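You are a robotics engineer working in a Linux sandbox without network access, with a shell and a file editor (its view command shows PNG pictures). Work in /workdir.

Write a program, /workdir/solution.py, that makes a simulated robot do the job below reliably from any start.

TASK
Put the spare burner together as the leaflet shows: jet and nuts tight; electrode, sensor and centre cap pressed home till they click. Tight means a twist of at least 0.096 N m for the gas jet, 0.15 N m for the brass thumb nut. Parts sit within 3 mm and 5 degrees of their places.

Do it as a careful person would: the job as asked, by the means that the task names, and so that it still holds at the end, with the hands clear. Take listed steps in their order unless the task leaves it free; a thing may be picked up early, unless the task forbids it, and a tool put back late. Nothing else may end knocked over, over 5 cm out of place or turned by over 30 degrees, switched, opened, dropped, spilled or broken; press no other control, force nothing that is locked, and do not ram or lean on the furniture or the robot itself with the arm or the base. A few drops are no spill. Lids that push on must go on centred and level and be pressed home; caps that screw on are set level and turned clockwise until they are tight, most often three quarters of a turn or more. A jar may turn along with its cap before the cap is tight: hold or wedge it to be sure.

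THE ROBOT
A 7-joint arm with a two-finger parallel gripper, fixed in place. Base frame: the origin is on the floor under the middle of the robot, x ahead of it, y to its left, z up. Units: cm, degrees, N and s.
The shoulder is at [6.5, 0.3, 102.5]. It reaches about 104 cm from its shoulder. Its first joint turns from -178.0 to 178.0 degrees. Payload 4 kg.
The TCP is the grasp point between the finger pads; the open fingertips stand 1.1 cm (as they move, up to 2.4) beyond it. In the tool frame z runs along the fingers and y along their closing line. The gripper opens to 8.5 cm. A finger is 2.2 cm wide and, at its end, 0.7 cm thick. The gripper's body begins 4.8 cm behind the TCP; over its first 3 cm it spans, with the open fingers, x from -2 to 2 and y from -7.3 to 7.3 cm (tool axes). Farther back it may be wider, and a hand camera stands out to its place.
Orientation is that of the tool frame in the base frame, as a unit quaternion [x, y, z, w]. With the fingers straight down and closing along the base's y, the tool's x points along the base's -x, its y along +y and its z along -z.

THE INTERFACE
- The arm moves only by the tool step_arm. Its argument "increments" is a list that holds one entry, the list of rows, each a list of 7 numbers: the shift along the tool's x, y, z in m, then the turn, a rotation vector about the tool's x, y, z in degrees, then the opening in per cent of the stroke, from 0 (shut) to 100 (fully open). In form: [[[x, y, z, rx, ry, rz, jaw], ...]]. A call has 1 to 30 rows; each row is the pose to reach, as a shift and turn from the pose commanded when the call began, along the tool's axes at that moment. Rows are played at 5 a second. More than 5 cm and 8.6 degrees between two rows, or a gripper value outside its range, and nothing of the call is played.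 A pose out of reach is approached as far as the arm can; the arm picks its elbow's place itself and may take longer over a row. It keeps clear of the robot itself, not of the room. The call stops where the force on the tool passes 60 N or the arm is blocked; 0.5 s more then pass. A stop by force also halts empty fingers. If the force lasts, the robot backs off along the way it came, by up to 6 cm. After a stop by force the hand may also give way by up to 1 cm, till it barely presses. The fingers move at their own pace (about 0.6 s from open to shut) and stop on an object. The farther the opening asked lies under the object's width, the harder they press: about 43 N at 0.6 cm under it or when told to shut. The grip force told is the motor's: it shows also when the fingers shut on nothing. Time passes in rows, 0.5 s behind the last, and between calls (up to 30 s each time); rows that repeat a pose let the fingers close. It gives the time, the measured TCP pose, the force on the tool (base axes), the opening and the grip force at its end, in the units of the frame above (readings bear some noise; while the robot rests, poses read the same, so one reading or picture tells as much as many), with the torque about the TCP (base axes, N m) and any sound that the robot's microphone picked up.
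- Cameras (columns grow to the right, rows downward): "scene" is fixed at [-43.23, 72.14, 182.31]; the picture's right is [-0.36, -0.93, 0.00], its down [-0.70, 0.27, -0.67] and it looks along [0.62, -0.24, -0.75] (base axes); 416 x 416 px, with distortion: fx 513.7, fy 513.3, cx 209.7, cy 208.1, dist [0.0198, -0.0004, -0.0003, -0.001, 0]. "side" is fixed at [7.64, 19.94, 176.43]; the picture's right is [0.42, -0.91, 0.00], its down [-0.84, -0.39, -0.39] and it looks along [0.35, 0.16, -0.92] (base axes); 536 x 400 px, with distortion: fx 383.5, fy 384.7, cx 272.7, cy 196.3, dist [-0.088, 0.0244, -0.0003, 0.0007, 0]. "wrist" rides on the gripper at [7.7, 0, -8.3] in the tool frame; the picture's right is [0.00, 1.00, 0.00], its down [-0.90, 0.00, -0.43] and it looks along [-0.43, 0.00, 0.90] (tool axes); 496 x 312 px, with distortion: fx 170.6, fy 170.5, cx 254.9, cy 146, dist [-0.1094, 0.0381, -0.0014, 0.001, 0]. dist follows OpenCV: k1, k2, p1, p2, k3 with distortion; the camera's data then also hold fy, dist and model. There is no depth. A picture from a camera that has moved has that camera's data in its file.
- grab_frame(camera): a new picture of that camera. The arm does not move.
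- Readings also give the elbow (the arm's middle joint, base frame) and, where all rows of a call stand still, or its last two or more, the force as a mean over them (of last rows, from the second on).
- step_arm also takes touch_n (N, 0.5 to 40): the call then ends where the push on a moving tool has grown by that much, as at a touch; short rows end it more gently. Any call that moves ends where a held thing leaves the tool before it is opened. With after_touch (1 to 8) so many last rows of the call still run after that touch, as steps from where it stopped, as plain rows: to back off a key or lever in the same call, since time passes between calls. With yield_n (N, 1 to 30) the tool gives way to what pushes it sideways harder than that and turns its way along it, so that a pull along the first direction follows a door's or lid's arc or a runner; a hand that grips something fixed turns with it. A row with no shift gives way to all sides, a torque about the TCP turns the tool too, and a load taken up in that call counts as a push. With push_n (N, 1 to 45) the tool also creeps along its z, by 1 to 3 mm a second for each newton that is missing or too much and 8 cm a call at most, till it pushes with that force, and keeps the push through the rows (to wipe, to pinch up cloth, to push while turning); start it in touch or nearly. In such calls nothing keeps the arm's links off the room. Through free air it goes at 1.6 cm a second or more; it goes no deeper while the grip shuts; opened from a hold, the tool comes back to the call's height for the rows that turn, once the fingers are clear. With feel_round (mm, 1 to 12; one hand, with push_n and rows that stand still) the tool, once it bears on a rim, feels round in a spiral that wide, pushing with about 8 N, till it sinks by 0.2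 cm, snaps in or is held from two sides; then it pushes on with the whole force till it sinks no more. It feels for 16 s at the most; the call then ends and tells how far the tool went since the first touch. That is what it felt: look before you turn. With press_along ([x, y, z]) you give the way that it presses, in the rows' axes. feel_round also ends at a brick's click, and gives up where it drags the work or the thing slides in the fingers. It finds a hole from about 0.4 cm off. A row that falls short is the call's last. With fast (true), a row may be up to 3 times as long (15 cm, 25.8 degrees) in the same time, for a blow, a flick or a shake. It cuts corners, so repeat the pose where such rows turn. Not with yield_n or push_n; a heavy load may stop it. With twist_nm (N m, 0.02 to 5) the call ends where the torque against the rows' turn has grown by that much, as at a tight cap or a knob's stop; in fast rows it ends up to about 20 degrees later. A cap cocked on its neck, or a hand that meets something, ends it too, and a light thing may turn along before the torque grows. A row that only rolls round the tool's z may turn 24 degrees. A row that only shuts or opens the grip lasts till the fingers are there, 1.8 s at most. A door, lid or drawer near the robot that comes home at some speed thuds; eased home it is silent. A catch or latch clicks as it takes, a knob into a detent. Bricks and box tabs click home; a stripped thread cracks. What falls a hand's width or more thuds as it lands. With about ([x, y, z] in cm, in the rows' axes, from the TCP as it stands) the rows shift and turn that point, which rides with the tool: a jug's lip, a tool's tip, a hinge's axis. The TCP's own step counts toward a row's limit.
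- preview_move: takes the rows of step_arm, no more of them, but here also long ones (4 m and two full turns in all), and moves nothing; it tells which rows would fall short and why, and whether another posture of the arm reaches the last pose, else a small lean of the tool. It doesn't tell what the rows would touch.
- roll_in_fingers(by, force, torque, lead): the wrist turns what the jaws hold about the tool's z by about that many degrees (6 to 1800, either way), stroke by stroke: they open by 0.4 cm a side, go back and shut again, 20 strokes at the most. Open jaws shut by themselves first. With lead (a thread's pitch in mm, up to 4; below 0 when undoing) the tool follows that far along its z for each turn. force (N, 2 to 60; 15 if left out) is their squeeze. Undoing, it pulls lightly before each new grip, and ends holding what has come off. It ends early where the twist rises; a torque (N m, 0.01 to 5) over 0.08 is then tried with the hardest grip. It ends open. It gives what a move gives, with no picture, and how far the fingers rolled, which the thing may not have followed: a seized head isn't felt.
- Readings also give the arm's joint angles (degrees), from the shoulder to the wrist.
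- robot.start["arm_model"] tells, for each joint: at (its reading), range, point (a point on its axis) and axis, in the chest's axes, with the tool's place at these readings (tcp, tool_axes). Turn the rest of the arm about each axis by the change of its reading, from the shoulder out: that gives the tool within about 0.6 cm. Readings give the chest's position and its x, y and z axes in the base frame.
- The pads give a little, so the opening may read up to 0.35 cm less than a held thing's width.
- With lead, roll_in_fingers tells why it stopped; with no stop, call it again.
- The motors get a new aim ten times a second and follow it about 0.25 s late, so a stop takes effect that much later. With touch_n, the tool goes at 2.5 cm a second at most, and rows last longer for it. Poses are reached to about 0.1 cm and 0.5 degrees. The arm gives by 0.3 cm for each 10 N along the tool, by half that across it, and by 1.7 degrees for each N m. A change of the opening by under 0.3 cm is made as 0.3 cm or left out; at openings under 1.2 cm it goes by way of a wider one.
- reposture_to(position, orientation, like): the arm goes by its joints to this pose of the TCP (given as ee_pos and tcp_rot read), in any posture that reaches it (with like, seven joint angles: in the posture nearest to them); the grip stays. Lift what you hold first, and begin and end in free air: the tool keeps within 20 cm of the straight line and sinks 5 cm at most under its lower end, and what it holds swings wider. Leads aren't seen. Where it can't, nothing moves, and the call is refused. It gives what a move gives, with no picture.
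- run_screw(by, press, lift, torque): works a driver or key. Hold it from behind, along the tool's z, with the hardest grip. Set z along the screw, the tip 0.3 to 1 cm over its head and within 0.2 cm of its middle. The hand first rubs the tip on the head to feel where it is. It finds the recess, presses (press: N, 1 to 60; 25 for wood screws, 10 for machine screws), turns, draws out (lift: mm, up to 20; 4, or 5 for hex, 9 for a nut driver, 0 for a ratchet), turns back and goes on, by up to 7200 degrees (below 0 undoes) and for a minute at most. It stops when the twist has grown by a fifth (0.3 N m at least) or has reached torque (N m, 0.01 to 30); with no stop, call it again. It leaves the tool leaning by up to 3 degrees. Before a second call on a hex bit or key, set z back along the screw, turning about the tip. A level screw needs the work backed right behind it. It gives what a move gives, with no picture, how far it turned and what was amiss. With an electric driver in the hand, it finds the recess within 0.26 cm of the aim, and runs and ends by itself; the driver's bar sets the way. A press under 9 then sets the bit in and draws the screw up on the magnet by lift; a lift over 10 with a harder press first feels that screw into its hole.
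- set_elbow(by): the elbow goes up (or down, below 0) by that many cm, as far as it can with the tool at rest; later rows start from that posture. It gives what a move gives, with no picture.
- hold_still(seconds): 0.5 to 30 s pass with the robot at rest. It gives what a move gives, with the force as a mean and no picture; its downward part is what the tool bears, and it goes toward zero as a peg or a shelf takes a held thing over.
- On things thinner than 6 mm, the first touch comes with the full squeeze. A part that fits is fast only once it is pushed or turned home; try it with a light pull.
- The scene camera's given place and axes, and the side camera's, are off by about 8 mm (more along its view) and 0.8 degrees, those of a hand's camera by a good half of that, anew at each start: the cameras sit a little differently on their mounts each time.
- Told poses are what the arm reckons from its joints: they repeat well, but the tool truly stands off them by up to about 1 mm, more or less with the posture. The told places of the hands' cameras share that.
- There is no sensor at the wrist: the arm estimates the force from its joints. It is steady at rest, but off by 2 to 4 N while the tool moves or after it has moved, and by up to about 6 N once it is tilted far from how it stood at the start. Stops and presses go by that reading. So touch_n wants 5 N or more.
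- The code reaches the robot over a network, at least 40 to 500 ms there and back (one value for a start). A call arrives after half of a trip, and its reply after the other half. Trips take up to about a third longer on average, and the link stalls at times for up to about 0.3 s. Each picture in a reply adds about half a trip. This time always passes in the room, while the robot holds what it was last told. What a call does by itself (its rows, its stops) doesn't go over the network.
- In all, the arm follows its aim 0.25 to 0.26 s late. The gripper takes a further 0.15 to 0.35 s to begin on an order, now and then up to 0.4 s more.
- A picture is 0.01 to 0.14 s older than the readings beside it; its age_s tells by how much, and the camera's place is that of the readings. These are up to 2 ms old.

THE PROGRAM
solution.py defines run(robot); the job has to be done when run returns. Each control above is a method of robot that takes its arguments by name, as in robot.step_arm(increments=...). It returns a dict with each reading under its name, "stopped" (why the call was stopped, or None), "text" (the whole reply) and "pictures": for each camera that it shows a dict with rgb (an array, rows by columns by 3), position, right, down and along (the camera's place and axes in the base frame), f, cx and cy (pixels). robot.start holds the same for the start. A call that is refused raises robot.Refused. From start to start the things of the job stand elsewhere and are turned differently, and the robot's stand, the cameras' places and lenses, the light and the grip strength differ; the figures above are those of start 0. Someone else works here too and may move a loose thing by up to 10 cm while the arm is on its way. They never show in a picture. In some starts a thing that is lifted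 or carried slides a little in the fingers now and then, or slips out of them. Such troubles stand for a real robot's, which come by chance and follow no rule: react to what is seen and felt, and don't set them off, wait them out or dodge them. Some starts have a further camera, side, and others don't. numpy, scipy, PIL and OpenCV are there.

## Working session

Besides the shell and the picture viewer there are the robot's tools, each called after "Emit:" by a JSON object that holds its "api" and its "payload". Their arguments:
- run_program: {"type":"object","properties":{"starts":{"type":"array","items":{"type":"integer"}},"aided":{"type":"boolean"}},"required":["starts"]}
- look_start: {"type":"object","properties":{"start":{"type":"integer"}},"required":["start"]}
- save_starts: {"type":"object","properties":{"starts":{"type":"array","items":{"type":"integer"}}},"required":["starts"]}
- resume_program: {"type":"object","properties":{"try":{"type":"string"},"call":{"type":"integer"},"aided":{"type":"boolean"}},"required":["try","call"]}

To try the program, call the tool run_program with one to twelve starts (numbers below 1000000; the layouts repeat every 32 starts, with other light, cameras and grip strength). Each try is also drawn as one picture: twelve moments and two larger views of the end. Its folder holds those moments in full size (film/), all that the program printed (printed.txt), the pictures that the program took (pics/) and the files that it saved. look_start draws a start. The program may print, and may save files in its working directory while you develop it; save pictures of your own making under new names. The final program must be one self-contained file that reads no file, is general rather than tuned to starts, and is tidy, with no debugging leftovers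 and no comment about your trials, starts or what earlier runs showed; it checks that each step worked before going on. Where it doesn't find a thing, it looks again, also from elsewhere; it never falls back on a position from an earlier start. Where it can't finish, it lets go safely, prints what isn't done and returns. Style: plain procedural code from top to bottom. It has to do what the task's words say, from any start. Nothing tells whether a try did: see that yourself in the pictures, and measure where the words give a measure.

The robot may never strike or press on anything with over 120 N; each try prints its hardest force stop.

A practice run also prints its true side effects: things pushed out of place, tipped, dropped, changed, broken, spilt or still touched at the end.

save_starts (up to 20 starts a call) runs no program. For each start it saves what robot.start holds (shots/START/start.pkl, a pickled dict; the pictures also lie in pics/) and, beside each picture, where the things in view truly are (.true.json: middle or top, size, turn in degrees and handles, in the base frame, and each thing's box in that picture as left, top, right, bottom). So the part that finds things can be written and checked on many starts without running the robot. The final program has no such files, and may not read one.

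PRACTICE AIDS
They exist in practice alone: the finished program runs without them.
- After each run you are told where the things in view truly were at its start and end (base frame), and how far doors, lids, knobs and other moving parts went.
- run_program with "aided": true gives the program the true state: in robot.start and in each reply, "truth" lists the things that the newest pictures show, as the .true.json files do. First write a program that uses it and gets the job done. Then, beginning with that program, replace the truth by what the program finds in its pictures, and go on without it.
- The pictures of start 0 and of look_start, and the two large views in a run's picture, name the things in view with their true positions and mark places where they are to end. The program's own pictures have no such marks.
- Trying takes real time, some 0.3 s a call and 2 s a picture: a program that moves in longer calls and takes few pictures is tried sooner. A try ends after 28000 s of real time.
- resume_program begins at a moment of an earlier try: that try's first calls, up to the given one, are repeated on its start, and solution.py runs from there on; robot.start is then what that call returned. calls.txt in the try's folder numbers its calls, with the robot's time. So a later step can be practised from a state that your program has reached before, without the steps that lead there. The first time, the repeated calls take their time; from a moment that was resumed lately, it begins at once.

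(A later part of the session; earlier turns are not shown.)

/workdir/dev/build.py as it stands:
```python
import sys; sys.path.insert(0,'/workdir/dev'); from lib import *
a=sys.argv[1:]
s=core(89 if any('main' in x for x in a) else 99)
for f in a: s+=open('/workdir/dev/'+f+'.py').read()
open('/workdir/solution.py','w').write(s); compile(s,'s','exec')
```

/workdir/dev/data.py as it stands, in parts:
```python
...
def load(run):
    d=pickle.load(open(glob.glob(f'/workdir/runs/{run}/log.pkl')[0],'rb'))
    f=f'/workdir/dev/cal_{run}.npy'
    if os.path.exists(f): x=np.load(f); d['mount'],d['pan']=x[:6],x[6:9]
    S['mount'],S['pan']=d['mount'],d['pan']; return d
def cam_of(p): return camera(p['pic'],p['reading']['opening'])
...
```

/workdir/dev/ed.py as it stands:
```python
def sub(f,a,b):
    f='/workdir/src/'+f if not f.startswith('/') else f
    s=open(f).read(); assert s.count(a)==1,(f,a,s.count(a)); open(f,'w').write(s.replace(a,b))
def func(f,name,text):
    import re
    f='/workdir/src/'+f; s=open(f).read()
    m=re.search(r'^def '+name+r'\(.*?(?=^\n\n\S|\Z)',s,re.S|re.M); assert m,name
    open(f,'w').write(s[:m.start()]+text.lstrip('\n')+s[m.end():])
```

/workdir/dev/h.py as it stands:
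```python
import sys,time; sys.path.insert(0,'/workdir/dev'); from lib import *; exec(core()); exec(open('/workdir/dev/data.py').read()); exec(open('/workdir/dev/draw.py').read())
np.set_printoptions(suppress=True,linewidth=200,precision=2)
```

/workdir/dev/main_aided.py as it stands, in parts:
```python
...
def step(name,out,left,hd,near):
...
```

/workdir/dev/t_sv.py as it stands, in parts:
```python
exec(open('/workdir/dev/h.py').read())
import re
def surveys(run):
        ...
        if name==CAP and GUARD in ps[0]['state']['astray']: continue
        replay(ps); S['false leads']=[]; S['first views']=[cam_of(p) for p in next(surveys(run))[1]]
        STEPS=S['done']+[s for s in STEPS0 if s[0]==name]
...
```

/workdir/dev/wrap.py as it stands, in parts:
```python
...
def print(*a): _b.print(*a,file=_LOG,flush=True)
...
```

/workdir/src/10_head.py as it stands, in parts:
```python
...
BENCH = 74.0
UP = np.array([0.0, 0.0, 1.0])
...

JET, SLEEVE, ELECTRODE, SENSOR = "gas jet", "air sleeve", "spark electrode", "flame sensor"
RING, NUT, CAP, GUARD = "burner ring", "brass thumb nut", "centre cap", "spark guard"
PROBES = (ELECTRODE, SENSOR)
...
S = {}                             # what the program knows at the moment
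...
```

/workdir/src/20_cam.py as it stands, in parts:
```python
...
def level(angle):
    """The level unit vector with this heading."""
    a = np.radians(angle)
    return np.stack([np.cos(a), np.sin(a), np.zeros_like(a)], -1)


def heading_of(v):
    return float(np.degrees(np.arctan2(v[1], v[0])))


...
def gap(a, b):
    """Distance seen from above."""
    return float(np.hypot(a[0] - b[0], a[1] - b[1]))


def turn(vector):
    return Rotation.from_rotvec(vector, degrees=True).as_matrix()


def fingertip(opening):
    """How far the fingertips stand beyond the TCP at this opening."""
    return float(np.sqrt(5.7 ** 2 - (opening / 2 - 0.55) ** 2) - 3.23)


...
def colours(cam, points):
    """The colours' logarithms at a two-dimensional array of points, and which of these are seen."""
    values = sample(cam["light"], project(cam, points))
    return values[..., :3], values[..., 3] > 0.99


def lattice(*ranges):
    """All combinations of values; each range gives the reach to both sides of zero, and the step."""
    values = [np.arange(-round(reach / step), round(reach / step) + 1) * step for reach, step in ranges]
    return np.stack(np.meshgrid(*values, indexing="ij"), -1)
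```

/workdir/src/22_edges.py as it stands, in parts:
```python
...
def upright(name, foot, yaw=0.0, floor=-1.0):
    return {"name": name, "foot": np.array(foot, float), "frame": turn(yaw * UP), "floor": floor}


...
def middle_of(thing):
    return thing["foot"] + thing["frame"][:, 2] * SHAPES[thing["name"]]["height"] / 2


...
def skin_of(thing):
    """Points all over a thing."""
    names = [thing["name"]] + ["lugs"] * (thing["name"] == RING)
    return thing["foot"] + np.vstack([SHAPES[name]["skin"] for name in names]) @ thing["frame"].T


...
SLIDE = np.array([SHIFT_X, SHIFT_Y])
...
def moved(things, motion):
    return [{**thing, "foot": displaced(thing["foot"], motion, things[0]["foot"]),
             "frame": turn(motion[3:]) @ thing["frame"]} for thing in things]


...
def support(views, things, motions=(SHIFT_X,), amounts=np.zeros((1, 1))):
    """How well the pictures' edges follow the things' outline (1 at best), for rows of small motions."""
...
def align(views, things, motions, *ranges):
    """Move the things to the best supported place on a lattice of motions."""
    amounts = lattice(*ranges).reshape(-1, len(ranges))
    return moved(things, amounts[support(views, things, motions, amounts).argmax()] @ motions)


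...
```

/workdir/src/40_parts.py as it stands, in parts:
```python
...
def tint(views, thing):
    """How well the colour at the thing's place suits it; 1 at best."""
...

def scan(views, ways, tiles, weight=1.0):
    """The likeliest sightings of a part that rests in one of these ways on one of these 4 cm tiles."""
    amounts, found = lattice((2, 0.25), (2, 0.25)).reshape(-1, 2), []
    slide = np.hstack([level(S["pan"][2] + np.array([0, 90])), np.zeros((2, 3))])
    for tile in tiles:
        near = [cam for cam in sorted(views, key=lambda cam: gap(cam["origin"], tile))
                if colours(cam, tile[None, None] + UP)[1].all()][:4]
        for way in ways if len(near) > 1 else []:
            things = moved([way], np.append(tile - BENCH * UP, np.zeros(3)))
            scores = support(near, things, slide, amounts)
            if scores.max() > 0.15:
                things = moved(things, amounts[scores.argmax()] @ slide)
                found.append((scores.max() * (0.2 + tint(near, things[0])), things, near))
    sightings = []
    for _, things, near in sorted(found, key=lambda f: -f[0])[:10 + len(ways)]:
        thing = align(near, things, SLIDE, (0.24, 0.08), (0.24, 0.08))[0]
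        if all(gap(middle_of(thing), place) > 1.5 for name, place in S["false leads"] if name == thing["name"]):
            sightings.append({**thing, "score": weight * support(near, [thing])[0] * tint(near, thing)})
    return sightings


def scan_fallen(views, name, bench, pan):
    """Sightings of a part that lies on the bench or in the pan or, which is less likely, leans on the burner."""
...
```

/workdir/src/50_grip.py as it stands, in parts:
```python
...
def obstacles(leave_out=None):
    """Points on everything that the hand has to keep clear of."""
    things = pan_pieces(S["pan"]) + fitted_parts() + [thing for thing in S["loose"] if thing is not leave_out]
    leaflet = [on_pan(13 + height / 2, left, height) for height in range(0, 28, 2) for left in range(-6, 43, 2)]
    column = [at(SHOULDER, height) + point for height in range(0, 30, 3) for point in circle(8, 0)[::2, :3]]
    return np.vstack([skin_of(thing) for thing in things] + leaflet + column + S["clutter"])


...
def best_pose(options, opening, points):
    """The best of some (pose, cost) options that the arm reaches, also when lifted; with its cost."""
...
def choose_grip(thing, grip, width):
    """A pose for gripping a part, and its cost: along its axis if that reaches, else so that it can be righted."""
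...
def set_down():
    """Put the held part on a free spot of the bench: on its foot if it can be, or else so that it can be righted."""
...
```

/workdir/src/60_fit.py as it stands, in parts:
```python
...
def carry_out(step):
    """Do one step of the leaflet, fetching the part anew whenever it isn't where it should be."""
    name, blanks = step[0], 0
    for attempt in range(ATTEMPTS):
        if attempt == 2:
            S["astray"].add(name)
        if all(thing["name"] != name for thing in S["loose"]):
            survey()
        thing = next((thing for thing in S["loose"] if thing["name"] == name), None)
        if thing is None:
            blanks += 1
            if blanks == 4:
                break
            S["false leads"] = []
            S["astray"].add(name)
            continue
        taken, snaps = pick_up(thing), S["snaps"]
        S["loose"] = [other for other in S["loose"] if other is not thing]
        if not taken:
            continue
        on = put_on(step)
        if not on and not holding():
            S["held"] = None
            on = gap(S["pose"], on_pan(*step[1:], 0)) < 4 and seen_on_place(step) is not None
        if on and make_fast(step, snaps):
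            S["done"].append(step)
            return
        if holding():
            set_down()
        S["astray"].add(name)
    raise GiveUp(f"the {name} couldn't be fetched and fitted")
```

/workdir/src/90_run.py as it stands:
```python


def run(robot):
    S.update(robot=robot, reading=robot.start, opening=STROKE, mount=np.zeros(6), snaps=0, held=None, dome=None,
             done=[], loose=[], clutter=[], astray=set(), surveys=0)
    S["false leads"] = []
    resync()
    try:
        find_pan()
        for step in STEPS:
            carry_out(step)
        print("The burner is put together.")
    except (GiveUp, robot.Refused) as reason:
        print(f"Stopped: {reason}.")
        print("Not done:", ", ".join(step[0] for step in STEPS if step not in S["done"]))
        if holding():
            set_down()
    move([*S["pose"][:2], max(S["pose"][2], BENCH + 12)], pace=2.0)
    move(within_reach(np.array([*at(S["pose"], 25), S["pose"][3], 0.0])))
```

```bash
cd /workdir; f(){ awk "/FORCED DROP $2/,/Stopped/" runs/031_start$1/log.txt | grep -E "^>> (FORCED|resting|choose_grip|support $2|close_on|pick_up)|^     $2@|descend|set_fingers" | sed 's/TRUE/T/; s/spark guard//; s/air sleeve//' | cut -c1-150 | head -$3; }; f 14 "air sleeve" 26; echo; f 10 "spark guard" 30; echo; f 27 "spark guard" 24
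```

```text
>> FORCED DROP  straight [52.93 13.61 84.5  60.    0.  ]
     @[35.72 34.05 75.9 ] ax[-0.87 -0.5   0.  ] yaw-150.0 s0.32 T [50.5, 15.7, 75.9] yaw 50.0 tilt 90
>> resting  -> @[32.11 35.29 75.9 ] ax[0.99 0.14 0.  ] yaw8.2 T [50.5, 15.7, 75.9] yaw 50.0 tilt 90
>> choose_grip  -> [[ 34.35  35.62  77.67   8.24 -30.  ], 10.74] 
>> choose_grip_by_ends  -> [[33.5  35.49 76.56 98.24  0.  ], 0.45, 2.80] 
>> support  4 0.22
>> support  1 0.21
  #141 descend t=226.4 p=[33.54, 35.45, 77.1] h=98.1 F=[-1.3, 0.3, 1.6] o=4.32 g=0.1 q3,7=0,46 ["stopped in row 10: TOUCH"]
  #142 descend t=227.7 p=[33.56, 35.47, 77.09] h=98.2 F=[-0.1, 0.2, 1.6] o=4.36 g=0.2 q3,7=0,46 ["stopped in row 2: TOUCH"]
>> close_on  -> False 
>> pick_up [@[32.11 35.29 75.9 ] ax[0.99 0.14 0.  ] yaw8.2 s0.32] -> False T [50.5, 15.7, 75.9] yaw 50.0 tilt 90
     @[51.59 -6.35 75.9 ] ax[1. 0. 0.] yaw0.0 s0.36 T [50.5, 15.7, 75.9] yaw 50.0 tilt 90
>> resting  -> @[49.78 -7.4  75.9 ] ax[1. 0. 0.] yaw0.2 T [50.5, 15.7, 75.9] yaw 50.0 tilt 90
>> choose_grip  -> [[ 52.04  -7.39  77.67   0.25 -30.  ], 0.24] 
>> support  4 0.11
>> pick_up [@[49.78 -7.4  75.9 ] ax[1. 0. 0.] yaw0.2 s0.36] -> False T [50.5, 15.7, 75.9] yaw 50.0 tilt 90
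     @[-0.22 44.68 75.9 ] ax[0. 1. 0.] yaw90.0 s0.40 T [50.5, 15.7, 75.9] yaw 50.0 tilt 90
>> resting  -> @[ 0.6 46.6 75.9] ax[0.7  0.71 0.  ] yaw45.3 T [50.5, 15.7, 75.9] yaw 50.0 tilt 90
>> choose_grip  -> [[  2.19  48.21  77.67  45.33 -30.  ], 0.44] 
>> support  4 0.16
>> pick_up [@[ 0.6 46.6 75.9] ax[0.7  0.71 0.  ] yaw45.3 s0.40] -> False T [50.5, 15.7, 75.9] yaw 50.0 tilt 90
     @[33.65 44.85 75.9 ] ax[ 0.87 -0.5   0.  ] yaw-30.0 s0.31 T [50.5, 15.7, 75.9] yaw 50.0 tilt 90
>> resting  -> @[36.03 46.39 75.9 ] ax[ 0.65 -0.76  0.  ] yaw-49.5 T [50.5, 15.7, 75.9] yaw 50.0 tilt 90
>> choose_grip  -> [[ 37.5   44.67  77.67 -49.52 -30.  ], 11.27] 
>> choose_grip_by_ends  -> [[36.48 44.93 76.56 40.48  0.  ], 14.11, 2.80] 
>> support  4 0.09

>> FORCED DROP  wall [51.75 53.95 83.5  95.89 30.  ]
     @[56.54 25.79 75.42] ax[-0.71 -0.71  0.  ] yaw-135.0 s0.32 T [50.1, 59.7, 75.5] yaw -138.0 tilt 90
>> resting  -> @[55.75 26.47 74.87] ax[ 0.15 -0.6   0.79] yaw-76.0 T [50.1, 59.7, 75.5] yaw -138.0 tilt 90
>> choose_grip  -> [[ 56.7   22.65  81.07 104.04  38.  ], 0.17] 
>> choose_grip  -> [[ 57.97  21.48  81.07 104.04  38.  ], 0.09] 
>> support  1 0.08
>> pick_up [@[57.01 25.29 74.87] ax[ 0.15 -0.6   0.79] yaw-76.0 s0.32] -> False T [50.1, 59.7, 75.5] yaw -138.0 tilt 90
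     @[51.79 56.97 75.42] ax[-0.71  0.71  0.  ] yaw135.0 s0.33 T [50.1, 59.7, 75.5] yaw -138.0 tilt 90
>> resting  -> @[52.27 57.34 75.42] ax[-0.67  0.74 -0.  ] yaw132.0 T [50.1, 59.7, 75.5] yaw -138.0 tilt 90
>> choose_grip  -> [None, inf] 
>> choose_grip_by_ends  -> [None, inf, 6.20] 
>> pick_up [@[52.27 57.34 75.42] ax[-0.67  0.74 -0.  ] yaw132.0 s0.33] -> False T [50.1, 59.7, 75.5] yaw -138.0 tilt 90
     @[55.63 48.17 75.42] ax[ 0.71 -0.71  0.  ] yaw-45.0 s0.34 T [50.1, 59.7, 75.5] yaw -138.0 tilt 90
>> resting  -> @[56.96 48.58 75.42] ax[ 0.77 -0.64 -0.  ] yaw-39.8 T [50.1, 59.7, 75.5] yaw -138.0 tilt 90
>> choose_grip  -> [[ 60.59  45.55  77.34 140.16 -20.  ], 16.21] 
>> choose_grip_by_ends  -> [[59.34 46.59 76.04 50.16  0.  ], 15.30, 6.20] 
>> support  4 0.28
>> pick_up [@[56.96 48.58 75.42] ax[ 0.77 -0.64 -0.  ] yaw-39.8 s0.34] -> False T [50.1, 59.7, 75.5] yaw -138.0 tilt 90
     @[63.89 32.61 75.42] ax[-0.71 -0.71  0.  ] yaw-135.0 s0.32 T [50.1, 59.7, 75.5] yaw -138.0 tilt 90
>> resting  -> @[62.57 33.76 74.87] ax[-0.06 -0.61  0.79] yaw-95.8 T [50.1, 59.7, 75.5] yaw -138.0 tilt 90
>> choose_grip  -> [[62.17 29.85 81.07 84.19 38.  ], 0.17] 
>> choose_grip  -> [[62.44 30.43 81.07 84.19 38.  ], 0.04] 
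>> support  1 0.17
>> pick_up [@[62.84 34.34 74.87] ax[-0.06 -0.61  0.79] yaw-95.8 s0.32] -> False T [50.1, 59.7, 75.5] yaw -138.0 tilt 90
     @[55.63 48.09 75.42] ax[ 0.71 -0.71  0.  ] yaw-45.0 s0.31 T [50.1, 59.7, 75.5] yaw -138.0 tilt 90
>> resting  -> @[61.83 44.62 75.42] ax[-0.78  0.63 -0.  ] yaw141.2 T [50.1, 59.7, 75.5] yaw -138.0 tilt 90
>> choose_grip  -> [[ 57.46  48.13  77.26 141.2  -30.  ], 10.55] 
>> choose_grip_by_ends  -> [[59.41 46.56 76.04 51.2   0.  ], 15.20, 6.20] 
>> support  4 0.25
>> support  1 0.18

>> FORCED DROP  wall [ 59.32  54.1   84.55 160.9  -15.64]
     @[53.21 58.35 75.42] ax[ 0.71 -0.71  0.  ] yaw-45.0 s0.49 T [56.0, 56.7, 75.5] yaw -126.0 tilt 90
>> resting  -> @[53.38 58.51 75.42] ax[ 0.81 -0.59 -0.  ] yaw-35.8 T [56.0, 56.7, 75.5] yaw -126.0 tilt 90
>> choose_grip  -> [None, inf] 
>> choose_grip_by_ends  -> [None, inf, 6.20] 
>> pick_up [@[53.38 58.51 75.42] ax[ 0.81 -0.59 -0.  ] yaw-35.8 s0.49] -> False T [56.0, 56.7, 75.5] yaw -126.0 tilt 90
     @[41.51 15.9  75.42] ax[0.71 0.71 0.  ] yaw45.0 s0.31 T [56.0, 56.7, 75.5] yaw -126.0 tilt 90
>> resting  -> @[42.6  19.23 74.87] ax[ 0.51 -0.34  0.79] yaw-33.4 T [56.0, 56.7, 75.5] yaw -126.0 tilt 90
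>> choose_grip  -> [[ 45.88  17.07  81.07 146.59  38.  ], 0.17] 
>> choose_grip  -> [[ 46.41  17.63  81.07 146.59  38.  ], 0.16] 
>> support  1 0.05
>> pick_up [@[43.13 19.8  74.87] ax[ 0.51 -0.34  0.79] yaw-33.4 s0.31] -> False T [56.0, 56.7, 75.5] yaw -126.0 tilt 90
     @[66.27 64.88 75.42] ax[ 0.26 -0.97  0.  ] yaw-75.0 s0.31 T [56.0, 56.7, 75.5] yaw -126.0 tilt 90
>> choose_grip  -> [None, inf] 
>> choose_grip_by_ends  -> [None, inf, 6.20] 
>> pick_up [@[66.27 64.88 75.42] ax[ 0.26 -0.97  0.  ] yaw-75.0 s0.31] -> False T [56.0, 56.7, 75.5] yaw -126.0 tilt 90
     @[68.38 56.67 75.42] ax[1. 0. 0.] yaw0.0 s0.32 T [56.0, 56.7, 75.5] yaw -126.0 tilt 90
>> choose_grip  -> [None, inf] 
>> choose_grip_by_ends  -> [None, inf, 6.20] 
>> pick_up [@[68.38 56.67 75.42] ax[1. 0. 0.] yaw0.0 s0.32] -> False T [56.0, 56.7, 75.5] yaw -126.0 tilt 90
     @[53.35 30.98 75.42] ax[0.71 0.71 0.  ] yaw45.0 s0.31 T [56.0, 56.7, 75.5] yaw -126.0 tilt 90
>> resting  -> @[55.49 32.2  74.87] ax[0.6  0.16 0.79] yaw14.7 T [56.0, 56.7, 75.5] yaw -126.0 tilt 90
>> choose_grip  -> [[58.44 32.97 80.94 14.69  2.  ], 5.33] 
>> choose_grip  -> [[58.67 32.64 80.94 14.69  2.  ], 5.08] 
```

```bash
cd /workdir; python3 - <<'E'
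import sys; sys.path.insert(0,'/workdir/dev')
from ed import *
func('40_parts.py','scan','''
def scan(views, ways, tiles, weight=1.0):
    """The likeliest sightings of a part that rests in one of these ways on one of these 4 cm tiles."""
    amounts, found = lattice((2, 0.25), (2, 0.25)).reshape(-1, 2), []
    slide = np.hstack([level(S["pan"][2] + np.array([0, 90])), np.zeros((2, 3))])
    for tile in tiles:
        near = [cam for cam in sorted(views, key=lambda cam: gap(cam["origin"], tile))
                if colours(cam, tile[None, None] + UP)[1].all()][:4]
        for way in ways if len(near) > 1 else []:
            things = moved([way], np.append(tile - BENCH * UP, np.zeros(3)))
            scores = support(near, things, slide, amounts)
            if scores.max() > 0.15:
                things = moved(things, amounts[scores.argmax()] @ slide)
                found.append((scores.max() * (0.2 + tint(near, things[0])) * expected(things[0]), things, near))
    sightings = []
    for _, things, near in sorted(found, key=lambda f: -f[0])[:10 + len(ways)]:
        thing = align(near, things, SLIDE, (0.24, 0.08), (0.24, 0.08))[0]
        if all(gap(middle_of(thing), place) > 1.5 for name, place in S["false leads"] if name == thing["name"]):
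            score = weight * support(near, [thing])[0] * tint(near, thing) * expected(thing)
            sightings.append({**thing, "score": score})
    return sightings
''')
sub('40_parts.py','def scan(views','''def expected(thing):
    """How much a sighting counts: more if it is near the place where that part was lost."""
    place = S["lost at"].get(thing["name"])
    return 1.0 if place is None else 1 + 0.6 * np.exp(-(gap(middle_of(thing), place) / 10) ** 2)


def scan(views''')
sub('60_fit.py','''            set_down()
        S["astray"].add(name)
''','''            set_down()
        S["astray"].add(name)
        S["lost at"] = {name: S["pose"][:3]}
''')
sub('60_fit.py','''    name, blanks = step[0], 0
''','''    name, blanks, S["lost at"] = step[0], 0, {}
''')
sub('90_run.py','''    S["false leads"] = []
''','''    S["false leads"], S["lost at"] = [], {}
''')
sub('/workdir/dev/t_sv.py',"S['first views']=[cam_of(p) for p in next(surveys(run))[1]]","S['lost at']={name:np.array(re.search('FORCED DROP '+name+r' \w+ \[(.*?)\]',txt)[1].split(),float)}")
E
(python3 dev/t_sv.py 031_start14:SLEEVE 025_start49:SLEEVE 031_start10:GUARD 029_start2:GUARD 029_start3:GUARD 029_start12:GUARD 029_start14:GUARD 029_start4:GUARD > /tmp/a.txt 2>&1 &
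python3 dev/t_sv.py 029_start5:GUARD 029_start9:GUARD 029_start11:GUARD 029_start13:GUARD 031_start41:ELECTRODE 031_start27:JET 031_start49:SLEEVE 031_start35:GUARD > /tmp/b.txt 2>&1; wait); cat /tmp/a.txt /tmp/b.txt
```

```text
031_start14 19 true ([50.5, 15.7, 75.9], 90, 23.3) 12s
    0.42 tilt 0 r 23.4 err 0.4
    0.35 tilt 90 r 24.7 err 17.6
    0.32 tilt 90 r 11.4 err 23.8
    0.30 tilt 0 r 20.9 err 42.8
025_start49 19 true ([64.1, 26.1, 75.9], 90, 26.4) 12s
    0.48 tilt 90 r 26.4 err 0.2
    0.43 tilt 90 r 30.5 err 6.0
    0.43 tilt 90 r 27.5 err 3.3
    0.35 tilt 90 r 27.1 err 11.3
031_start10 78 true ([50.1, 59.7, 75.5], 90, 12.1) 26s
    0.42 tilt 90 r 12.1 err 0.0
    0.36 tilt 90 r 12.0 err 2.7
    0.36 tilt 90 r 8.6 err 3.5
    0.35 tilt 90 r 17.9 err 6.1
029_start2 144 true ([48.9, 19.7, 75.4], 90, 20.9) 24s
    0.42 tilt 90 r 8.6 err 12.3
    0.39 tilt 90 r 20.8 err 0.2
    0.34 tilt 90 r 8.0 err 22.7
    0.34 tilt 90 r 8.8 err 18.5
029_start3 128 true ([62.9, 2.1, 75.5], 90, 13.6) 23s
    0.52 tilt 90 r 13.5 err 0.1
    0.45 tilt 38 r 6.1 err 8.9
    0.38 tilt 38 r 6.6 err 10.0
    0.38 tilt 90 r 8.5 err 9.1
029_start12 44 true ([48.9, 30.2, 75.5], 90, 13.8) 24s
    0.63 tilt 90 r 13.8 err 0.1
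    0.46 tilt 90 r 8.7 err 9.4
    0.39 tilt 38 r 6.6 err 18.5
    0.36 tilt 90 r 12.2 err 4.2
029_start14 44 true ([55.9, 17.4, 75.5], 90, 23.7) 24s
    0.37 tilt 38 r 6.6 err 27.3
    0.36 tilt 90 r 23.2 err 0.5
    0.36 tilt 90 r 8.5 err 20.4
    0.36 tilt 90 r 8.7 err 17.0
029_start4 71 true ([47.1, 32.0, 75.4], 90, 13.5) 24s
    0.57 tilt 90 r 13.6 err 1.0
    0.41 tilt 90 r 8.6 err 7.0
    0.37 tilt 90 r 8.4 err 9.3
    0.36 tilt 38 r 7.9 err 5.7
029_start5 44 true ([36.6, -5.6, 75.5], 90, 17.2) 24s
    0.58 tilt 90 r 16.9 err 0.3
    0.40 tilt 38 r 7.4 err 13.0
    0.35 tilt 90 r 12.0 err 5.2
    0.35 tilt 90 r 8.6 err 17.4
029_start9 126 true ([47.6, 27.8, 75.5], 90, 15.7) 24s
    0.66 tilt 90 r 15.6 err 0.1
    0.51 tilt 90 r 13.1 err 2.7
    0.44 tilt 90 r 11.8 err 6.2
    0.44 tilt 90 r 8.0 err 8.8
029_start11 126 true ([37.7, 47.0, 79.3], 74, 7.0) 24s
    0.60 tilt 90 r 5.9 err 1.6
    0.60 tilt 90 r 8.7 err 1.7
    0.54 tilt 73 r 7.1 err 0.2
    0.40 tilt 90 r 8.0 err 6.9
029_start13 120 true ([49.8, 23.8, 75.5], 90, 20.1) 23s
    0.45 tilt 90 r 20.3 err 0.2
    0.43 tilt 90 r 8.6 err 15.3
    0.39 tilt 38 r 7.8 err 12.4
    0.37 tilt 90 r 8.0 err 19.7
031_start41 53 true ([63.0, 42.4, 76.4], 0, 13.3) 29s
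    0.70 tilt 0 r 13.2 err 0.2
    0.25 tilt 90 r 23.6 err 36.4
    0.24 tilt 90 r 16.0 err 10.4
    0.24 tilt 90 r 14.8 err 16.8
031_start27 19 true ([20.4, 54.6, 74.9], 132, 14.3) 15s
    0.79 tilt 132 r 14.3 err 0.1
    0.56 tilt 132 r 21.9 err 24.3
    0.49 tilt 132 r 35.8 err 21.6
    0.35 tilt 132 r 19.9 err 23.2
031_start49 19 true ([63.4, 28.4, 75.4], 0, 24.1) 12s
    0.81 tilt 0 r 24.2 err 0.1
    0.45 tilt 90 r 26.1 err 2.0
    0.44 tilt 90 r 27.8 err 6.2
    0.36 tilt 90 r 27.1 err 11.8
031_start35 84 true ([69.6, -2.4, 77.1], 0, 21.6) 26s
    0.79 tilt 0 r 21.5 err 0.2
    0.41 tilt 90 r 18.0 err 5.8
    0.39 tilt 0 r 23.4 err 27.5
    0.38 tilt 90 r 20.7 err 9.8<stdin>:44: SyntaxWarning: invalid escape sequence '\w'
```

```bash
cd /workdir; python3 - <<'E'
import sys; sys.path.insert(0,'/workdir/dev')
from ed import *
func('50_grip.py','choose_grip_by_ends','''
def choose_grip_by_ends(thing):
    """The same, and the width, for a part that lies so that the fingers can't get at its sides."""
    skin, middle, along = skin_of(thing), middle_of(thing), heading_of(thing["frame"][:, 2])
    length, options = np.ptp(skin @ level(along)), []
    for pitch in (0, 15, 30):
        forward, down, _ = level(90.0 - pitch)
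        over = skin[:, 2].min() + 0.15 + fingertip(length) * down + 1.1 * forward - middle[2]
        options += [([*(middle + over * UP + (off - over * forward / down) * level(heading)), heading, pitch],
                     abs(off) + pitch / 10) for heading in (along + 90, along - 90) for off in (0, 0.6, -0.6)]
    return *best_pose(options, length + 1.5, obstacles(thing)), length
''')
E
cat > dev/t.py <<'E'
exec(open('/workdir/dev/h.py').read())
for run,foot,ax in (('031_start27',[53.38,58.51,75.42],[0.81,-0.59,0]),('031_start10',[52.27,57.34,75.42],[-0.67,0.74,0])):
    d=load(run); p=d['pics'][-1]; S.update(p['state']); S['loose']=[]; S['clutter']=[]
    th={**upright(GUARD,foot),'frame':turn(heading_of(ax)*UP)@turn([0,90,0])}
    print(choose_grip(th,4.5,2.9),choose_grip_by_ends(th),middle_of(th),S['pan'])
E
python3 dev/t.py
```

```text
(None, inf) (array([55.58, 56.27, 76.32, 53.93, 30.  ]), np.float64(3.127127028806376), np.float64(6.200000000000005)) [55.89 56.68 75.42] [34.62 53.34 44.96]
(None, inf) (array([50.25, 59.69, 76.32, 42.16, 30.  ]), np.float64(3.972421528867559), np.float64(6.2)) [50.19 59.64 75.42] [39.79 53.41 44.97]
```

```bash
cd /workdir; cp -r src dev/old/src_032; python3 dev/build.py drop wrap; awk 'length>120' src/*.py
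```

```text
(no output)
```

Emit:
{"api": "run_program", "payload": {"starts": [10,27,14,42,59,46,5,22], "aided": true}}

```text
start 10: the program ran to its end; ended at 1067 s after 679 calls; force stops 0; side effects: none; picture: runs/032_start10/film.png
truly, at the start (base frame, cm): air sleeve middle [49.0, 26.8, 75.4], turned 175.0 degrees; burner ring middle [25.8, 69.7, 75.5], turned 44.0 degrees; spark guard middle [61.8, 55.8, 77.1], turned 139.0 degrees; gas jet middle [21.1, 40.5, 74.9], turned -140.0 degrees; centre cap middle [40.3, 28.3, 74.7], turned 17.0 degrees; spark electrode middle [57.9, 46.7, 77.0], turned -41.0 degrees; flame sensor middle [62.1, 43.0, 77.1], turned -41.0 degrees; brass thumb nut middle [12.0, 51.6, 75.1], turned 63.0 degrees; brass thumb nut middle [21.7, 49.7, 75.1], turned -72.0 degrees
truly, at the end (base frame, cm): air sleeve middle [39.8, 53.4, 76.3], turned 28.0 degrees; burner ring middle [25.8, 69.7, 75.5], turned 44.0 degrees; spark guard middle [34.3, 47.9, 78.0], turned 149.0 degrees; gas jet middle [21.1, 40.5, 74.9], turned -140.0 degrees; centre cap middle [40.3, 28.3, 74.7], turned 17.0 degrees; spark electrode middle [34.2, 47.9, 78.0], turned 117.0 degrees; flame sensor middle [62.1, 43.0, 77.1], turned -41.0 degrees; brass thumb nut middle [34.0, 59.2, 79.8], turned 36.0 degrees; brass thumb nut middle [26.9, 52.4, 75.1], turned -58.0 degrees; burner pan middle [39.7, 53.4, 76.5], turned -45.0 degrees; probe holder middle [60.0, 44.8, 75.0], turned -41.0 degrees; burner leaflet middle [43.9, 83.0, 87.3], turned -45.0 degrees

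start 27: the program ran to its end; ended at 1077 s after 743 calls; force stops 0; side effects: none; picture: runs/032_start27/film.png
truly, at the start (base frame, cm): air sleeve middle [46.9, 30.6, 75.4], turned 132.0 degrees; burner ring middle [21.6, 68.7, 75.5], turned 43.0 degrees; spark guard middle [63.1, 54.5, 77.1], turned -91.0 degrees; gas jet middle [14.9, 46.1, 74.9], turned 147.0 degrees; centre cap middle [36.6, 29.6, 74.7], turned -116.0 degrees; spark electrode middle [54.7, 49.3, 77.0], turned -70.0 degrees; flame sensor middle [56.5, 44.0, 77.1], turned -70.0 degrees; brass thumb nut middle [30.3, 32.9, 75.1], turned 170.0 degrees; brass thumb nut middle [0.3, 59.7, 75.1], turned 37.0 degrees; burner pan middle [34.7, 53.4, 76.5], turned -45.0 degrees; probe holder middle [55.6, 46.6, 75.0], turned -70.0 degrees
truly, at the end (base frame, cm): air sleeve middle [46.9, 30.6, 75.4], turned 132.0 degrees; burner ring middle [21.6, 68.7, 75.5], turned 43.0 degrees; spark guard middle [29.1, 47.8, 78.0], turned -120.0 degrees; gas jet middle [34.7, 53.3, 76.9], turned -165.0 degrees; centre cap middle [36.6, 29.6, 74.7], turned -116.0 degrees; spark electrode middle [54.7, 49.3, 77.0], turned -71.0 degrees; flame sensor middle [40.2, 58.9, 78.1], turned -76.0 degrees; brass thumb nut middle [31.4, 41.2, 75.2], turned 78.0 degrees; brass thumb nut middle [28.9, 59.1, 79.8], turned 6.0 degrees; burner pan middle [34.7, 53.3, 76.5], turned -45.0 degrees; probe holder middle [55.6, 46.6, 75.0], turned -71.0 degrees; burner leaflet middle [39.6, 80.5, 87.3], turned -50.0 degrees

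start 14: the program ran to its end; ended at 823 s after 561 calls; force stops 0; side effects: none; picture: runs/032_start14/film.png
truly, at the start (base frame, cm): air sleeve middle [52.9, 13.7, 75.4], turned 27.0 degrees; burner ring middle [27.2, 52.0, 75.5], turned 57.0 degrees; spark guard middle [39.9, 15.2, 77.1], turned -91.0 degrees; gas jet middle [47.3, 10.0, 74.9], turned -32.0 degrees; centre cap middle [66.5, 24.6, 74.7], turned -178.0 degrees; spark electrode middle [65.6, 33.7, 77.0], turned -15.0 degrees; flame sensor middle [71.0, 32.3, 77.1], turned -15.0 degrees; brass thumb nut middle [46.5, 17.3, 75.1], turned 132.0 degrees; brass thumb nut middle [26.1, 30.6, 75.1], turned 54.0 degrees; burner pan middle [44.7, 38.4, 76.5], turned -45.0 degrees; probe holder middle [68.3, 33.0, 75.0], turned -15.0 degrees; burner leaflet middle [48.9, 68.0, 87.3], turned -45.0 degrees
truly, at the end (base frame, cm): air sleeve middle [44.8, 38.4, 76.3], turned -60.0 degrees; burner ring middle [27.2, 52.0, 75.5], turned 57.0 degrees; spark guard middle [39.2, 32.9, 78.0], turned -91.0 degrees; gas jet middle [47.3, 10.0, 74.9], turned -32.0 degrees; centre cap middle [66.5, 24.6, 74.7], turned -178.0 degrees; spark electrode middle [39.2, 32.9, 78.0], turned -175.0 degrees; flame sensor middle [71.0, 32.3, 77.1], turned -15.0 degrees; brass thumb nut middle [38.9, 44.2, 79.8], turned 142.0 degrees; brass thumb nut middle [26.1, 30.7, 75.1], turned 44.0 degrees; burner pan middle [44.7, 38.4, 76.5], turned -45.0 degrees; probe holder middle [68.3, 33.0, 75.0], turned -15.0 degrees; burner leaflet middle [48.9, 68.0, 87.3], turned -45.0 degrees

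start 42: the program ran to its end; ended at 907 s after 668 calls; force stops 0; side effects: none; picture: runs/032_start42/film.png
truly, at the start (base frame, cm): air sleeve middle [49.0, 26.8, 75.4], turned 175.0 degrees; burner ring middle [25.8, 69.7, 75.5], turned 44.0 degrees; spark guard middle [61.8, 55.8, 77.1], turned 139.0 degrees; gas jet middle [21.1, 40.5, 74.9], turned -140.0 degrees; centre cap middle [40.3, 28.3, 74.7], turned 17.0 degrees; spark electrode middle [57.9, 46.7, 77.0], turned -41.0 degrees; flame sensor middle [62.1, 43.0, 77.1], turned -41.0 degrees; brass thumb nut middle [12.0, 51.6, 75.1], turned 63.0 degrees; brass thumb nut middle [21.7, 49.7, 75.1], turned -72.0 degrees; burner pan middle [39.7, 53.4, 76.5], turned -45.0 degrees
truly, at the end (base frame, cm): air sleeve middle [39.7, 53.3, 76.3], turned -15.0 degrees; burner ring middle [25.8, 69.7, 75.5], turned 44.0 degrees; spark guard middle [34.2, 47.9, 78.0], turned 173.0 degrees; gas jet middle [21.1, 40.5, 74.9], turned -140.0 degrees; centre cap middle [40.3, 28.3, 74.7], turned 17.0 degrees; spark electrode middle [57.9, 46.7, 77.0], turned -41.0 degrees; flame sensor middle [45.2, 58.9, 78.1], turned -29.0 degrees; brass thumb nut middle [33.9, 59.2, 79.8], turned 44.0 degrees; brass thumb nut middle [21.7, 49.7, 75.1], turned -67.0 degrees; burner pan middle [39.7, 53.4, 76.5], turned -45.0 degrees; probe holder middle [60.0, 44.9, 75.0], turned -41.0 degrees; burner leaflet middle [43.9, 83.0, 87.3], turned -45.0 degrees

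start 59: the program ran to its end; ended at 981 s after 645 calls; force stops 0; side effects: none; picture: runs/032_start59/film.png
truly, at the start (base frame, cm): air sleeve middle [46.9, 30.7, 75.4], turned 132.0 degrees; burner ring middle [21.6, 68.8, 75.5], turned 43.0 degrees; spark guard middle [63.0, 54.5, 77.1], turned -91.0 degrees; gas jet middle [14.9, 46.1, 74.9], turned 147.0 degrees; centre cap middle [36.6, 29.6, 74.7], turned -115.0 degrees; spark electrode middle [54.7, 49.3, 77.0], turned -70.0 degrees; flame sensor middle [56.5, 44.0, 77.1], turned -70.0 degrees; brass thumb nut middle [30.3, 32.9, 75.1], turned 170.0 degrees; brass thumb nut middle [0.3, 59.7, 75.1], turned 37.0 degrees; burner pan middle [34.7, 53.4, 76.5], turned -45.0 degrees; probe holder middle [55.6, 46.7, 75.0], turned -70.0 degrees
truly, at the end (base frame, cm): air sleeve middle [46.9, 30.7, 75.4], turned 132.0 degrees; burner ring middle [21.6, 68.8, 75.5], turned 43.0 degrees; spark guard middle [29.1, 47.8, 78.0], turned -112.0 degrees; gas jet middle [34.7, 53.4, 76.9], turned 135.0 degrees; centre cap middle [36.6, 29.6, 74.7], turned -115.0 degrees; spark electrode middle [29.2, 47.8, 78.0], turned -80.0 degrees; flame sensor middle [56.3, 44.0, 77.1], turned -66.0 degrees; brass thumb nut middle [31.7, 31.5, 75.2], turned -134.0 degrees; brass thumb nut middle [28.9, 59.2, 79.8], turned 6.0 degrees; burner pan middle [34.7, 53.4, 76.5], turned -45.0 degrees; probe holder middle [55.3, 46.6, 75.0], turned -68.0 degrees; burner leaflet middle [40.5, 82.0, 87.3], turned -46.0 degrees

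start 46: the program ran to its end; ended at 1069 s after 748 calls; force stops 0; side effects: none; picture: runs/032_start46/film.png
truly, at the start (base frame, cm): air sleeve middle [52.9, 13.7, 75.4], turned 27.0 degrees; burner ring middle [27.2, 52.0, 75.5], turned 57.0 degrees; spark guard middle [39.9, 15.2, 77.1], turned -91.0 degrees; gas jet middle [47.3, 10.0, 74.9], turned -32.0 degrees; centre cap middle [66.5, 24.6, 74.7], turned -178.0 degrees; spark electrode middle [65.6, 33.7, 77.0], turned -15.0 degrees; flame sensor middle [71.0, 32.3, 77.1], turned -15.0 degrees; brass thumb nut middle [46.5, 17.3, 75.1], turned 132.0 degrees; brass thumb nut middle [26.1, 30.6, 75.1], turned 54.0 degrees; burner pan middle [44.7, 38.4, 76.5], turned -45.0 degrees
truly, at the end (base frame, cm): air sleeve middle [52.9, 13.7, 75.4], turned 27.0 degrees; burner ring middle [27.2, 52.0, 75.5], turned 57.0 degrees; spark guard middle [39.1, 32.8, 78.0], turned -91.0 degrees; gas jet middle [44.7, 38.4, 76.9], turned 165.0 degrees; centre cap middle [66.5, 24.6, 74.7], turned -178.0 degrees; flame sensor middle [70.9, 32.2, 77.1], turned -14.0 degrees; brass thumb nut middle [38.6, 20.8, 75.1], turned 132.0 degrees; brass thumb nut middle [38.9, 44.2, 79.8], turned -3.0 degrees; burner pan middle [44.7, 38.4, 76.5], turned -45.0 degrees; probe holder middle [68.2, 32.9, 75.0], turned -14.0 degrees; burner leaflet middle [48.9, 68.0, 87.3], turned -45.0 degrees

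start 5: the program ran to its end; ended at 1224 s after 732 calls; force stops 0; side effects: none; picture: runs/032_start5/film.png
truly, at the start (base frame, cm): air sleeve middle [45.2, -20.6, 75.4], turned -59.0 degrees; burner ring middle [51.1, 25.7, 75.5], turned -11.0 degrees; spark guard middle [37.4, -11.8, 77.1], turned -55.0 degrees; gas jet middle [34.7, -6.9, 74.9], turned -155.0 degrees; centre cap middle [34.1, -19.2, 74.7], turned 54.0 degrees; spark electrode middle [61.4, -17.0, 77.0], turned -61.0 degrees; flame sensor middle [64.1, -21.9, 77.1], turned -61.0 degrees; brass thumb nut middle [30.2, -3.3, 75.1], turned -88.0 degrees; brass thumb nut middle [32.3, 22.2, 75.1], turned 27.0 degrees
truly, at the end (base frame, cm): air sleeve middle [45.2, -20.6, 75.4], turned -59.0 degrees; burner ring middle [51.1, 25.7, 75.5], turned -11.0 degrees; spark guard middle [43.9, 2.6, 78.0], turned 100.0 degrees; gas jet middle [51.7, 2.6, 76.9], turned -105.0 degrees; centre cap middle [34.1, -19.2, 74.7], turned 54.0 degrees; spark electrode middle [61.4, -17.0, 77.0], turned -61.0 degrees; flame sensor middle [59.5, 2.6, 78.1], turned -124.0 degrees; brass thumb nut middle [29.9, -3.3, 75.1], turned -96.0 degrees; brass thumb nut middle [51.8, 10.8, 79.8], turned -22.0 degrees; burner pan middle [51.7, 2.6, 76.5], turned -90.0 degrees; probe holder middle [62.7, -19.4, 75.0], turned -61.0 degrees; burner leaflet middle [75.6, 20.6, 87.3], turned -90.0 degrees

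start 22: the program ran to its end; ended at 1111 s after 721 calls; force stops 0; side effects: none; picture: runs/032_start22/film.png
truly, at the start (base frame, cm): air sleeve middle [30.6, 33.3, 75.4], turned -158.0 degrees; burner ring middle [15.3, 65.5, 75.5], turned 9.0 degrees; spark guard middle [51.5, 34.6, 77.1], turned -27.0 degrees; gas jet middle [36.3, 27.2, 74.9], turned -41.0 degrees; centre cap middle [38.4, 33.7, 74.7], turned 110.0 degrees; spark electrode middle [55.9, 52.2, 77.0], turned -61.0 degrees; flame sensor middle [58.6, 47.3, 77.1], turned -61.0 degrees; brass thumb nut middle [11.0, 51.4, 75.1], turned -95.0 degrees; brass thumb nut middle [15.7, 49.5, 75.1], turned 40.0 degrees; probe holder middle [57.2, 49.8, 75.0], turned -61.0 degrees; burner pan middle [34.7, 53.4, 76.5], turned -45.0 degrees
truly, at the end (base frame, cm): air sleeve middle [34.8, 53.4, 76.3], turned 96.0 degrees; burner ring middle [15.3, 65.5, 75.5], turned 9.0 degrees; spark guard middle [29.2, 47.9, 78.0], turned 146.0 degrees; gas jet middle [36.3, 27.2, 74.9], turned -41.0 degrees; centre cap middle [38.4, 33.7, 74.7], turned 110.0 degrees; spark electrode middle [55.9, 52.2, 77.0], turned -61.0 degrees; flame sensor middle [40.3, 58.9, 78.1], turned -138.0 degrees; brass thumb nut middle [29.0, 59.2, 79.8], turned -105.0 degrees; brass thumb nut middle [22.7, 50.6, 75.2], turned 12.0 degrees; burner pan middle [34.7, 53.4, 76.5], turned -45.0 degrees; probe holder middle [57.2, 49.8, 75.0], turned -61.0 degrees; burner leaflet middle [38.9, 83.0, 87.3], turned -45.0 degrees
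```

```bash
cd /workdir; python3 dev/s.py 032 | sed 's/ lean[^ ]*//g; s/carry_over! //g; s/noplace set_down/sd/g; s/pick_up!/P!/g' | cut -c1-420; grep -c . runs/032_start27/log.txt; python3 - <<'E'
import pickle,glob
for r in ('032_start27','032_start59','031_start58','031_start55'):
    d=pickle.load(open(f'/workdir/runs/{r}/log.pkl','rb')); last=None
    for i,p in enumerate(d['pics']):
        for t in p['truth'] or []:
            if t['name']=='burner leaflet' and (t['centre'],t['yaw'])!=last: print(r,i,p['n'],p['tag'],t['centre'],t['yaw']); last=(t['centre'],t['yaw'])
E
```

```text
032_start5 tall |jet S DROP-str S rest132 ends sd rest132 sd rest0 f4 |sleeve |electrode |sensor DROP-wall S rest90 ends sd rest90 f3 p1 |ring |nut DROP-str rest0 f1 |nut |cap |guard DROP-wall S rest90 sd rest90 sd rest0 f4 OK 1224.0
032_start10 tall |jet |sleeve S DROP-str S rest90 sd rest0 f3 |electrode DROP-wall S rest90 ends sd rest90 f3 p1 |sensor |ring |nut DROP-wall rest0 f1 |nut |cap |guard DROP-wall S rest90 ends sd rest90 sd rest0 f4 OK 1066.9
032_start14 tall |jet |sleeve S DROP-str S rest180 f4 |electrode DROP-wall S rest90 ends sd rest90 f3 p1 |sensor |ring |nut DROP-str rest0 f1 |nut |cap |guard DROP-str S rest0 f2 OK 822.7
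032_start22 tall |jet |sleeve S DROP-wall S rest0 f2 |electrode |sensor DROP-wall S rest90 close_on! P! S rest90 ends sd rest90 f5 p1 |ring |nut DROP-wall rest0 f1 |nut |cap |guard DROP-wall S rest90 ends sd rest90 sd rest0 f4 OK 1110.7
032_start27 tall |jet S DROP-wall S rest90 ends sd rest90 sd rest0 f3 |sleeve |electrode |sensor DROP-wall S rest90 ends sd rest90 f3 p1 |ring |nut DROP-wall rest0 f1 |nut |cap |guard DROP-wall S rest90 ends sd rest90 sd rest0 f4 OK 1077.3
032_start42 tall |jet |sleeve S P! S DROP-str S rest180 f3! f4 |electrode |sensor DROP-str S rest0 f2 p1 |ring |nut DROP-str rest0 f1 |nut |cap |guard DROP-wall S rest90 ends sd rest90 sd rest0 f4 OK 907.3
032_start46 tall |jet S DROP-wall S rest90 sd rest90 sd rest0 f3 |sleeve |electrode DROP-str S rest0 f2 p1 |sensor |ring |nut DROP-wall rest0 P! S rest0 f1 |nut |cap |guard DROP-wall S rest90 ends sd rest90 sd rest0 f4 OK 1068.8
032_start59 tall |jet S DROP-wall S rest132 sd rest0 f2 |sleeve |electrode DROP-str S rest0 f2 p1 |sensor |ring |nut DROP-str rest0 f1 |nut |cap |guard DROP-wall S rest90 ends sd rest90 sd rest0 f4 OK 980.4
996
032_start27 0 2 find_pan [39.6, 80.5, 87.3] -50.0
032_start59 0 2 find_pan [39.6, 80.5, 87.3] -50.0
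032_start59 94 493 look_round<pick_up [39.6, 80.6, 87.3] -50.0
032_start59 97 506 pick_up [39.7, 80.7, 87.3] -49.0
032_start59 99 540 look_round<pick_up [40.5, 82.0, 87.3] -46.0
031_start58 0 2 find_pan [44.1, 75.1, 87.3] -48.0
031_start55 0 2 find_pan [71.9, 23.1, 87.3] -96.0
```

```bash
cd /workdir; awk '/#48[4-9] |#49[0-9] |#5[0-3][0-9] |#540 /' runs/032_start59/log.txt | grep -v " sink " | cut -c1-150 | head -60; python3 - <<'E'
import pickle
d=pickle.load(open(f'/workdir/runs/032_start59/log.pkl','rb'))
print([t for t in d['pics'][0]['truth'] if t['name']=='burner leaflet'], d['pan'])
E
```

```text
  #484 pic[92] look_from<survey
  #485 travel t=755.4 p=[54.81, 50.11, 84.94] h=-79.7 F=[0.7, 0.7, 3.7] o=8.53 g=0.0 q3,7=37,-116 
  #486 set_elbow t=756.7 p=[54.81, 50.11, 84.99] h=-79.6 F=[1.1, 1.5, 3.4] o=8.53 g=0.0 q3,7=33,-117 ['out of reach, approached as far as the arm can:
  #487 travel t=757.6 p=[54.9, 50.1, 83.5] h=-79.4 F=[0.7, -0.1, 4.0] o=8.53 g=0.0 q3,7=32,-116 
  #488 pic[93] look_round<pick_up
  #489 travel t=759.1 p=[54.9, 49.91, 84.85] h=-80.0 F=[-0.8, 1.0, 2.1] o=8.53 g=0.1 q3,7=32,-117 
  #490 travel t=762.5 p=[48.61, 56.48, 85.04] h=5.3 F=[0.9, 1.7, 0.2] o=8.53 g=0.1 q3,7=21,-43 
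  #491 set_elbow t=763.6 p=[48.63, 56.48, 85.04] h=5.3 F=[1.1, 1.7, 0.0] o=8.53 g=0.0 q3,7=21,-43 ['out of reach, approached as far as the arm can: ro
  #492 travel t=764.6 p=[48.58, 56.46, 83.49] h=5.3 F=[-1.5, -0.6, 3.4] o=8.53 g=0.1 q3,7=21,-42 
  #493 pic[94] look_round<pick_up
  #494 travel t=765.9 p=[48.61, 56.5, 84.94] h=5.2 F=[0.0, 1.2, 0.5] o=8.53 g=0.1 q3,7=21,-43 
  #495 travel t=769.2 p=[54.04, 51.92, 85.0] h=95.2 F=[0.5, 1.2, 1.0] o=8.53 g=0.1 q3,7=9,50 
  #496 travel t=770.1 p=[54.06, 51.95, 83.58] h=95.1 F=[-1.5, -0.5, 2.8] o=8.53 g=0.1 q3,7=9,50 
  #497 pic[95] look_round<pick_up
  #498 travel t=771.5 p=[54.01, 51.89, 84.93] h=95.1 F=[0.0, -0.2, 1.1] o=8.53 g=0.0 q3,7=9,50 
  #499 travel t=774.7 p=[46.58, 56.86, 84.98] h=180.5 F=[-2.3, -0.1, 2.7] o=8.53 g=0.0 q3,7=-0,126 
  #500 travel t=775.9 p=[46.53, 56.91, 83.49] h=180.2 F=[-2.7, 0.0, 2.2] o=8.53 g=0.0 q3,7=-0,126 
  #501 pic[96] look_round<pick_up
  #502 travel t=779.1 p=[46.55, 56.93, 84.97] h=180.2 F=[-0.4, 0.8, 1.0] o=8.53 g=0.1 q3,7=-0,126 
  #503 travel t=783.7 p=[53.79, 57.32, 85.03] h=40.5 F=[0.3, 1.1, 2.0] o=7.72 g=0.1 q3,7=20,-3 
  #504 set_elbow t=785.3 p=[53.85, 57.25, 85.0] h=40.6 F=[-0.1, 0.1, 0.9] o=7.72 g=0.0 q3,7=4,-10 ['out of reach, approached as far as the arm can: ro
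  #505 travel t=786.7 p=[53.85, 57.25, 80.55] h=40.8 F=[-1.0, 0.8, 6.6] o=7.75 g=0.5 q3,7=4,-10 
  #506 pic[97] pick_up
  #507 descend t=789.4 p=[53.77, 57.16, 77.69] h=40.7 F=[0.1, 3.0, 1.1] o=7.72 g=0.1 q3,7=4,-10 ["stopped in row 8: TOUCH"]
  #508 descend t=791.0 p=[53.94, 57.31, 76.88] h=40.5 F=[-0.8, 2.7, 1.7] o=7.72 g=0.2 q3,7=4,-10 ["stopped in row 3: TOUCH"]
  #509 descend t=792.1 p=[53.79, 57.13, 76.27] h=40.5 F=[0.5, 1.4, 1.2] o=7.72 g=0.1 q3,7=5,-10 
  #510 set_fingers t=794.0 p=[53.87, 57.27, 76.47] h=40.9 F=[0.7, 0.4, 3.4] o=6.24 g=34.5 q3,7=4,-10 
  #511 carry_over t=796.7 p=[53.83, 57.23, 78.27] h=40.9 F=[-0.6, 0.3, -0.8] o=6.24 g=34.4 q3,7=5,-10 
  #512 travel t=797.9 p=[53.81, 57.22, 84.27] h=40.5 F=[-2.2, 0.8, -0.6] o=6.24 g=35.0 q3,7=4,-10 
  #513 travel t=800.2 p=[45.23, 39.71, 84.28] h=88.1 F=[-1.4, 2.2, 1.1] o=6.24 g=34.5 q3,7=-10,37 
  #514 travel t=801.2 p=[45.26, 39.73, 84.24] h=87.9 F=[-1.9, 1.3, 0.8] o=6.24 g=34.5 q3,7=-10,37 
  #515 descend t=804.5 p=[45.27, 39.69, 77.92] h=87.9 F=[-1.2, 0.5, 1.5] o=6.24 g=34.8 q3,7=-9,36 
  #529 set_fingers t=818.4 p=[45.33, 39.67, 76.46] h=87.9 F=[-0.3, 0.3, 1.9] o=7.67 g=0.2 q3,7=-9,36 
  #530 let_go t=820.0 p=[45.28, 39.71, 80.39] h=87.9 F=[0.6, -1.0, 1.4] o=7.67 g=0.0 q3,7=-10,36 
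  #531 travel t=821.1 p=[45.35, 39.74, 84.96] h=88.4 F=[-0.8, 1.3, 0.4] o=7.67 g=0.0 q3,7=-11,37 
  #532 travel t=826.3 p=[45.89, 33.23, 85.02] h=-70.5 F=[-0.4, 1.9, 4.3] o=8.53 g=0.0 q3,7=31,-91 
  #533 travel t=827.4 p=[45.89, 32.65, 84.99] h=-84.4 F=[-1.0, 1.6, 2.3] o=8.53 g=0.1 q3,7=34,-102 
  #534 set_elbow t=829.1 p=[45.96, 32.64, 84.99] h=-84.3 F=[-0.7, 0.8, 1.6] o=8.53 g=0.2 q3,7=16,-114 ['out of reach, approached as far as the arm can
  #535 travel t=830.0 p=[46.01, 32.58, 83.48] h=-84.9 F=[-2.7, -0.4, 2.8] o=8.53 g=0.1 q3,7=16,-113 
  #536 pic[98] look_round<pick_up
  #537 travel t=831.5 p=[46.0, 32.69, 85.07] h=-84.7 F=[-1.9, 0.0, 0.2] o=8.53 g=0.1 q3,7=16,-114 
  #538 travel t=834.6 p=[52.37, 39.58, 84.94] h=0.2 F=[-1.7, 0.0, 0.5] o=8.53 g=0.0 q3,7=-5,-43 
  #539 travel t=835.6 p=[52.3, 39.6, 83.53] h=0.2 F=[0.3, 0.7, 1.1] o=8.53 g=0.1 q3,7=-5,-43 
  #540 pic[99] look_round<pick_up
[{'name': 'burner leaflet', 'centre': [39.6, 80.5, 87.3], 'size': [42.0, 19.3, 26.5], 'yaw': -50.0, 'tilt': 0, 'foot_top_z': [74.0, 100.5]}] [34.58338186 53.31729814 44.94162966]
```

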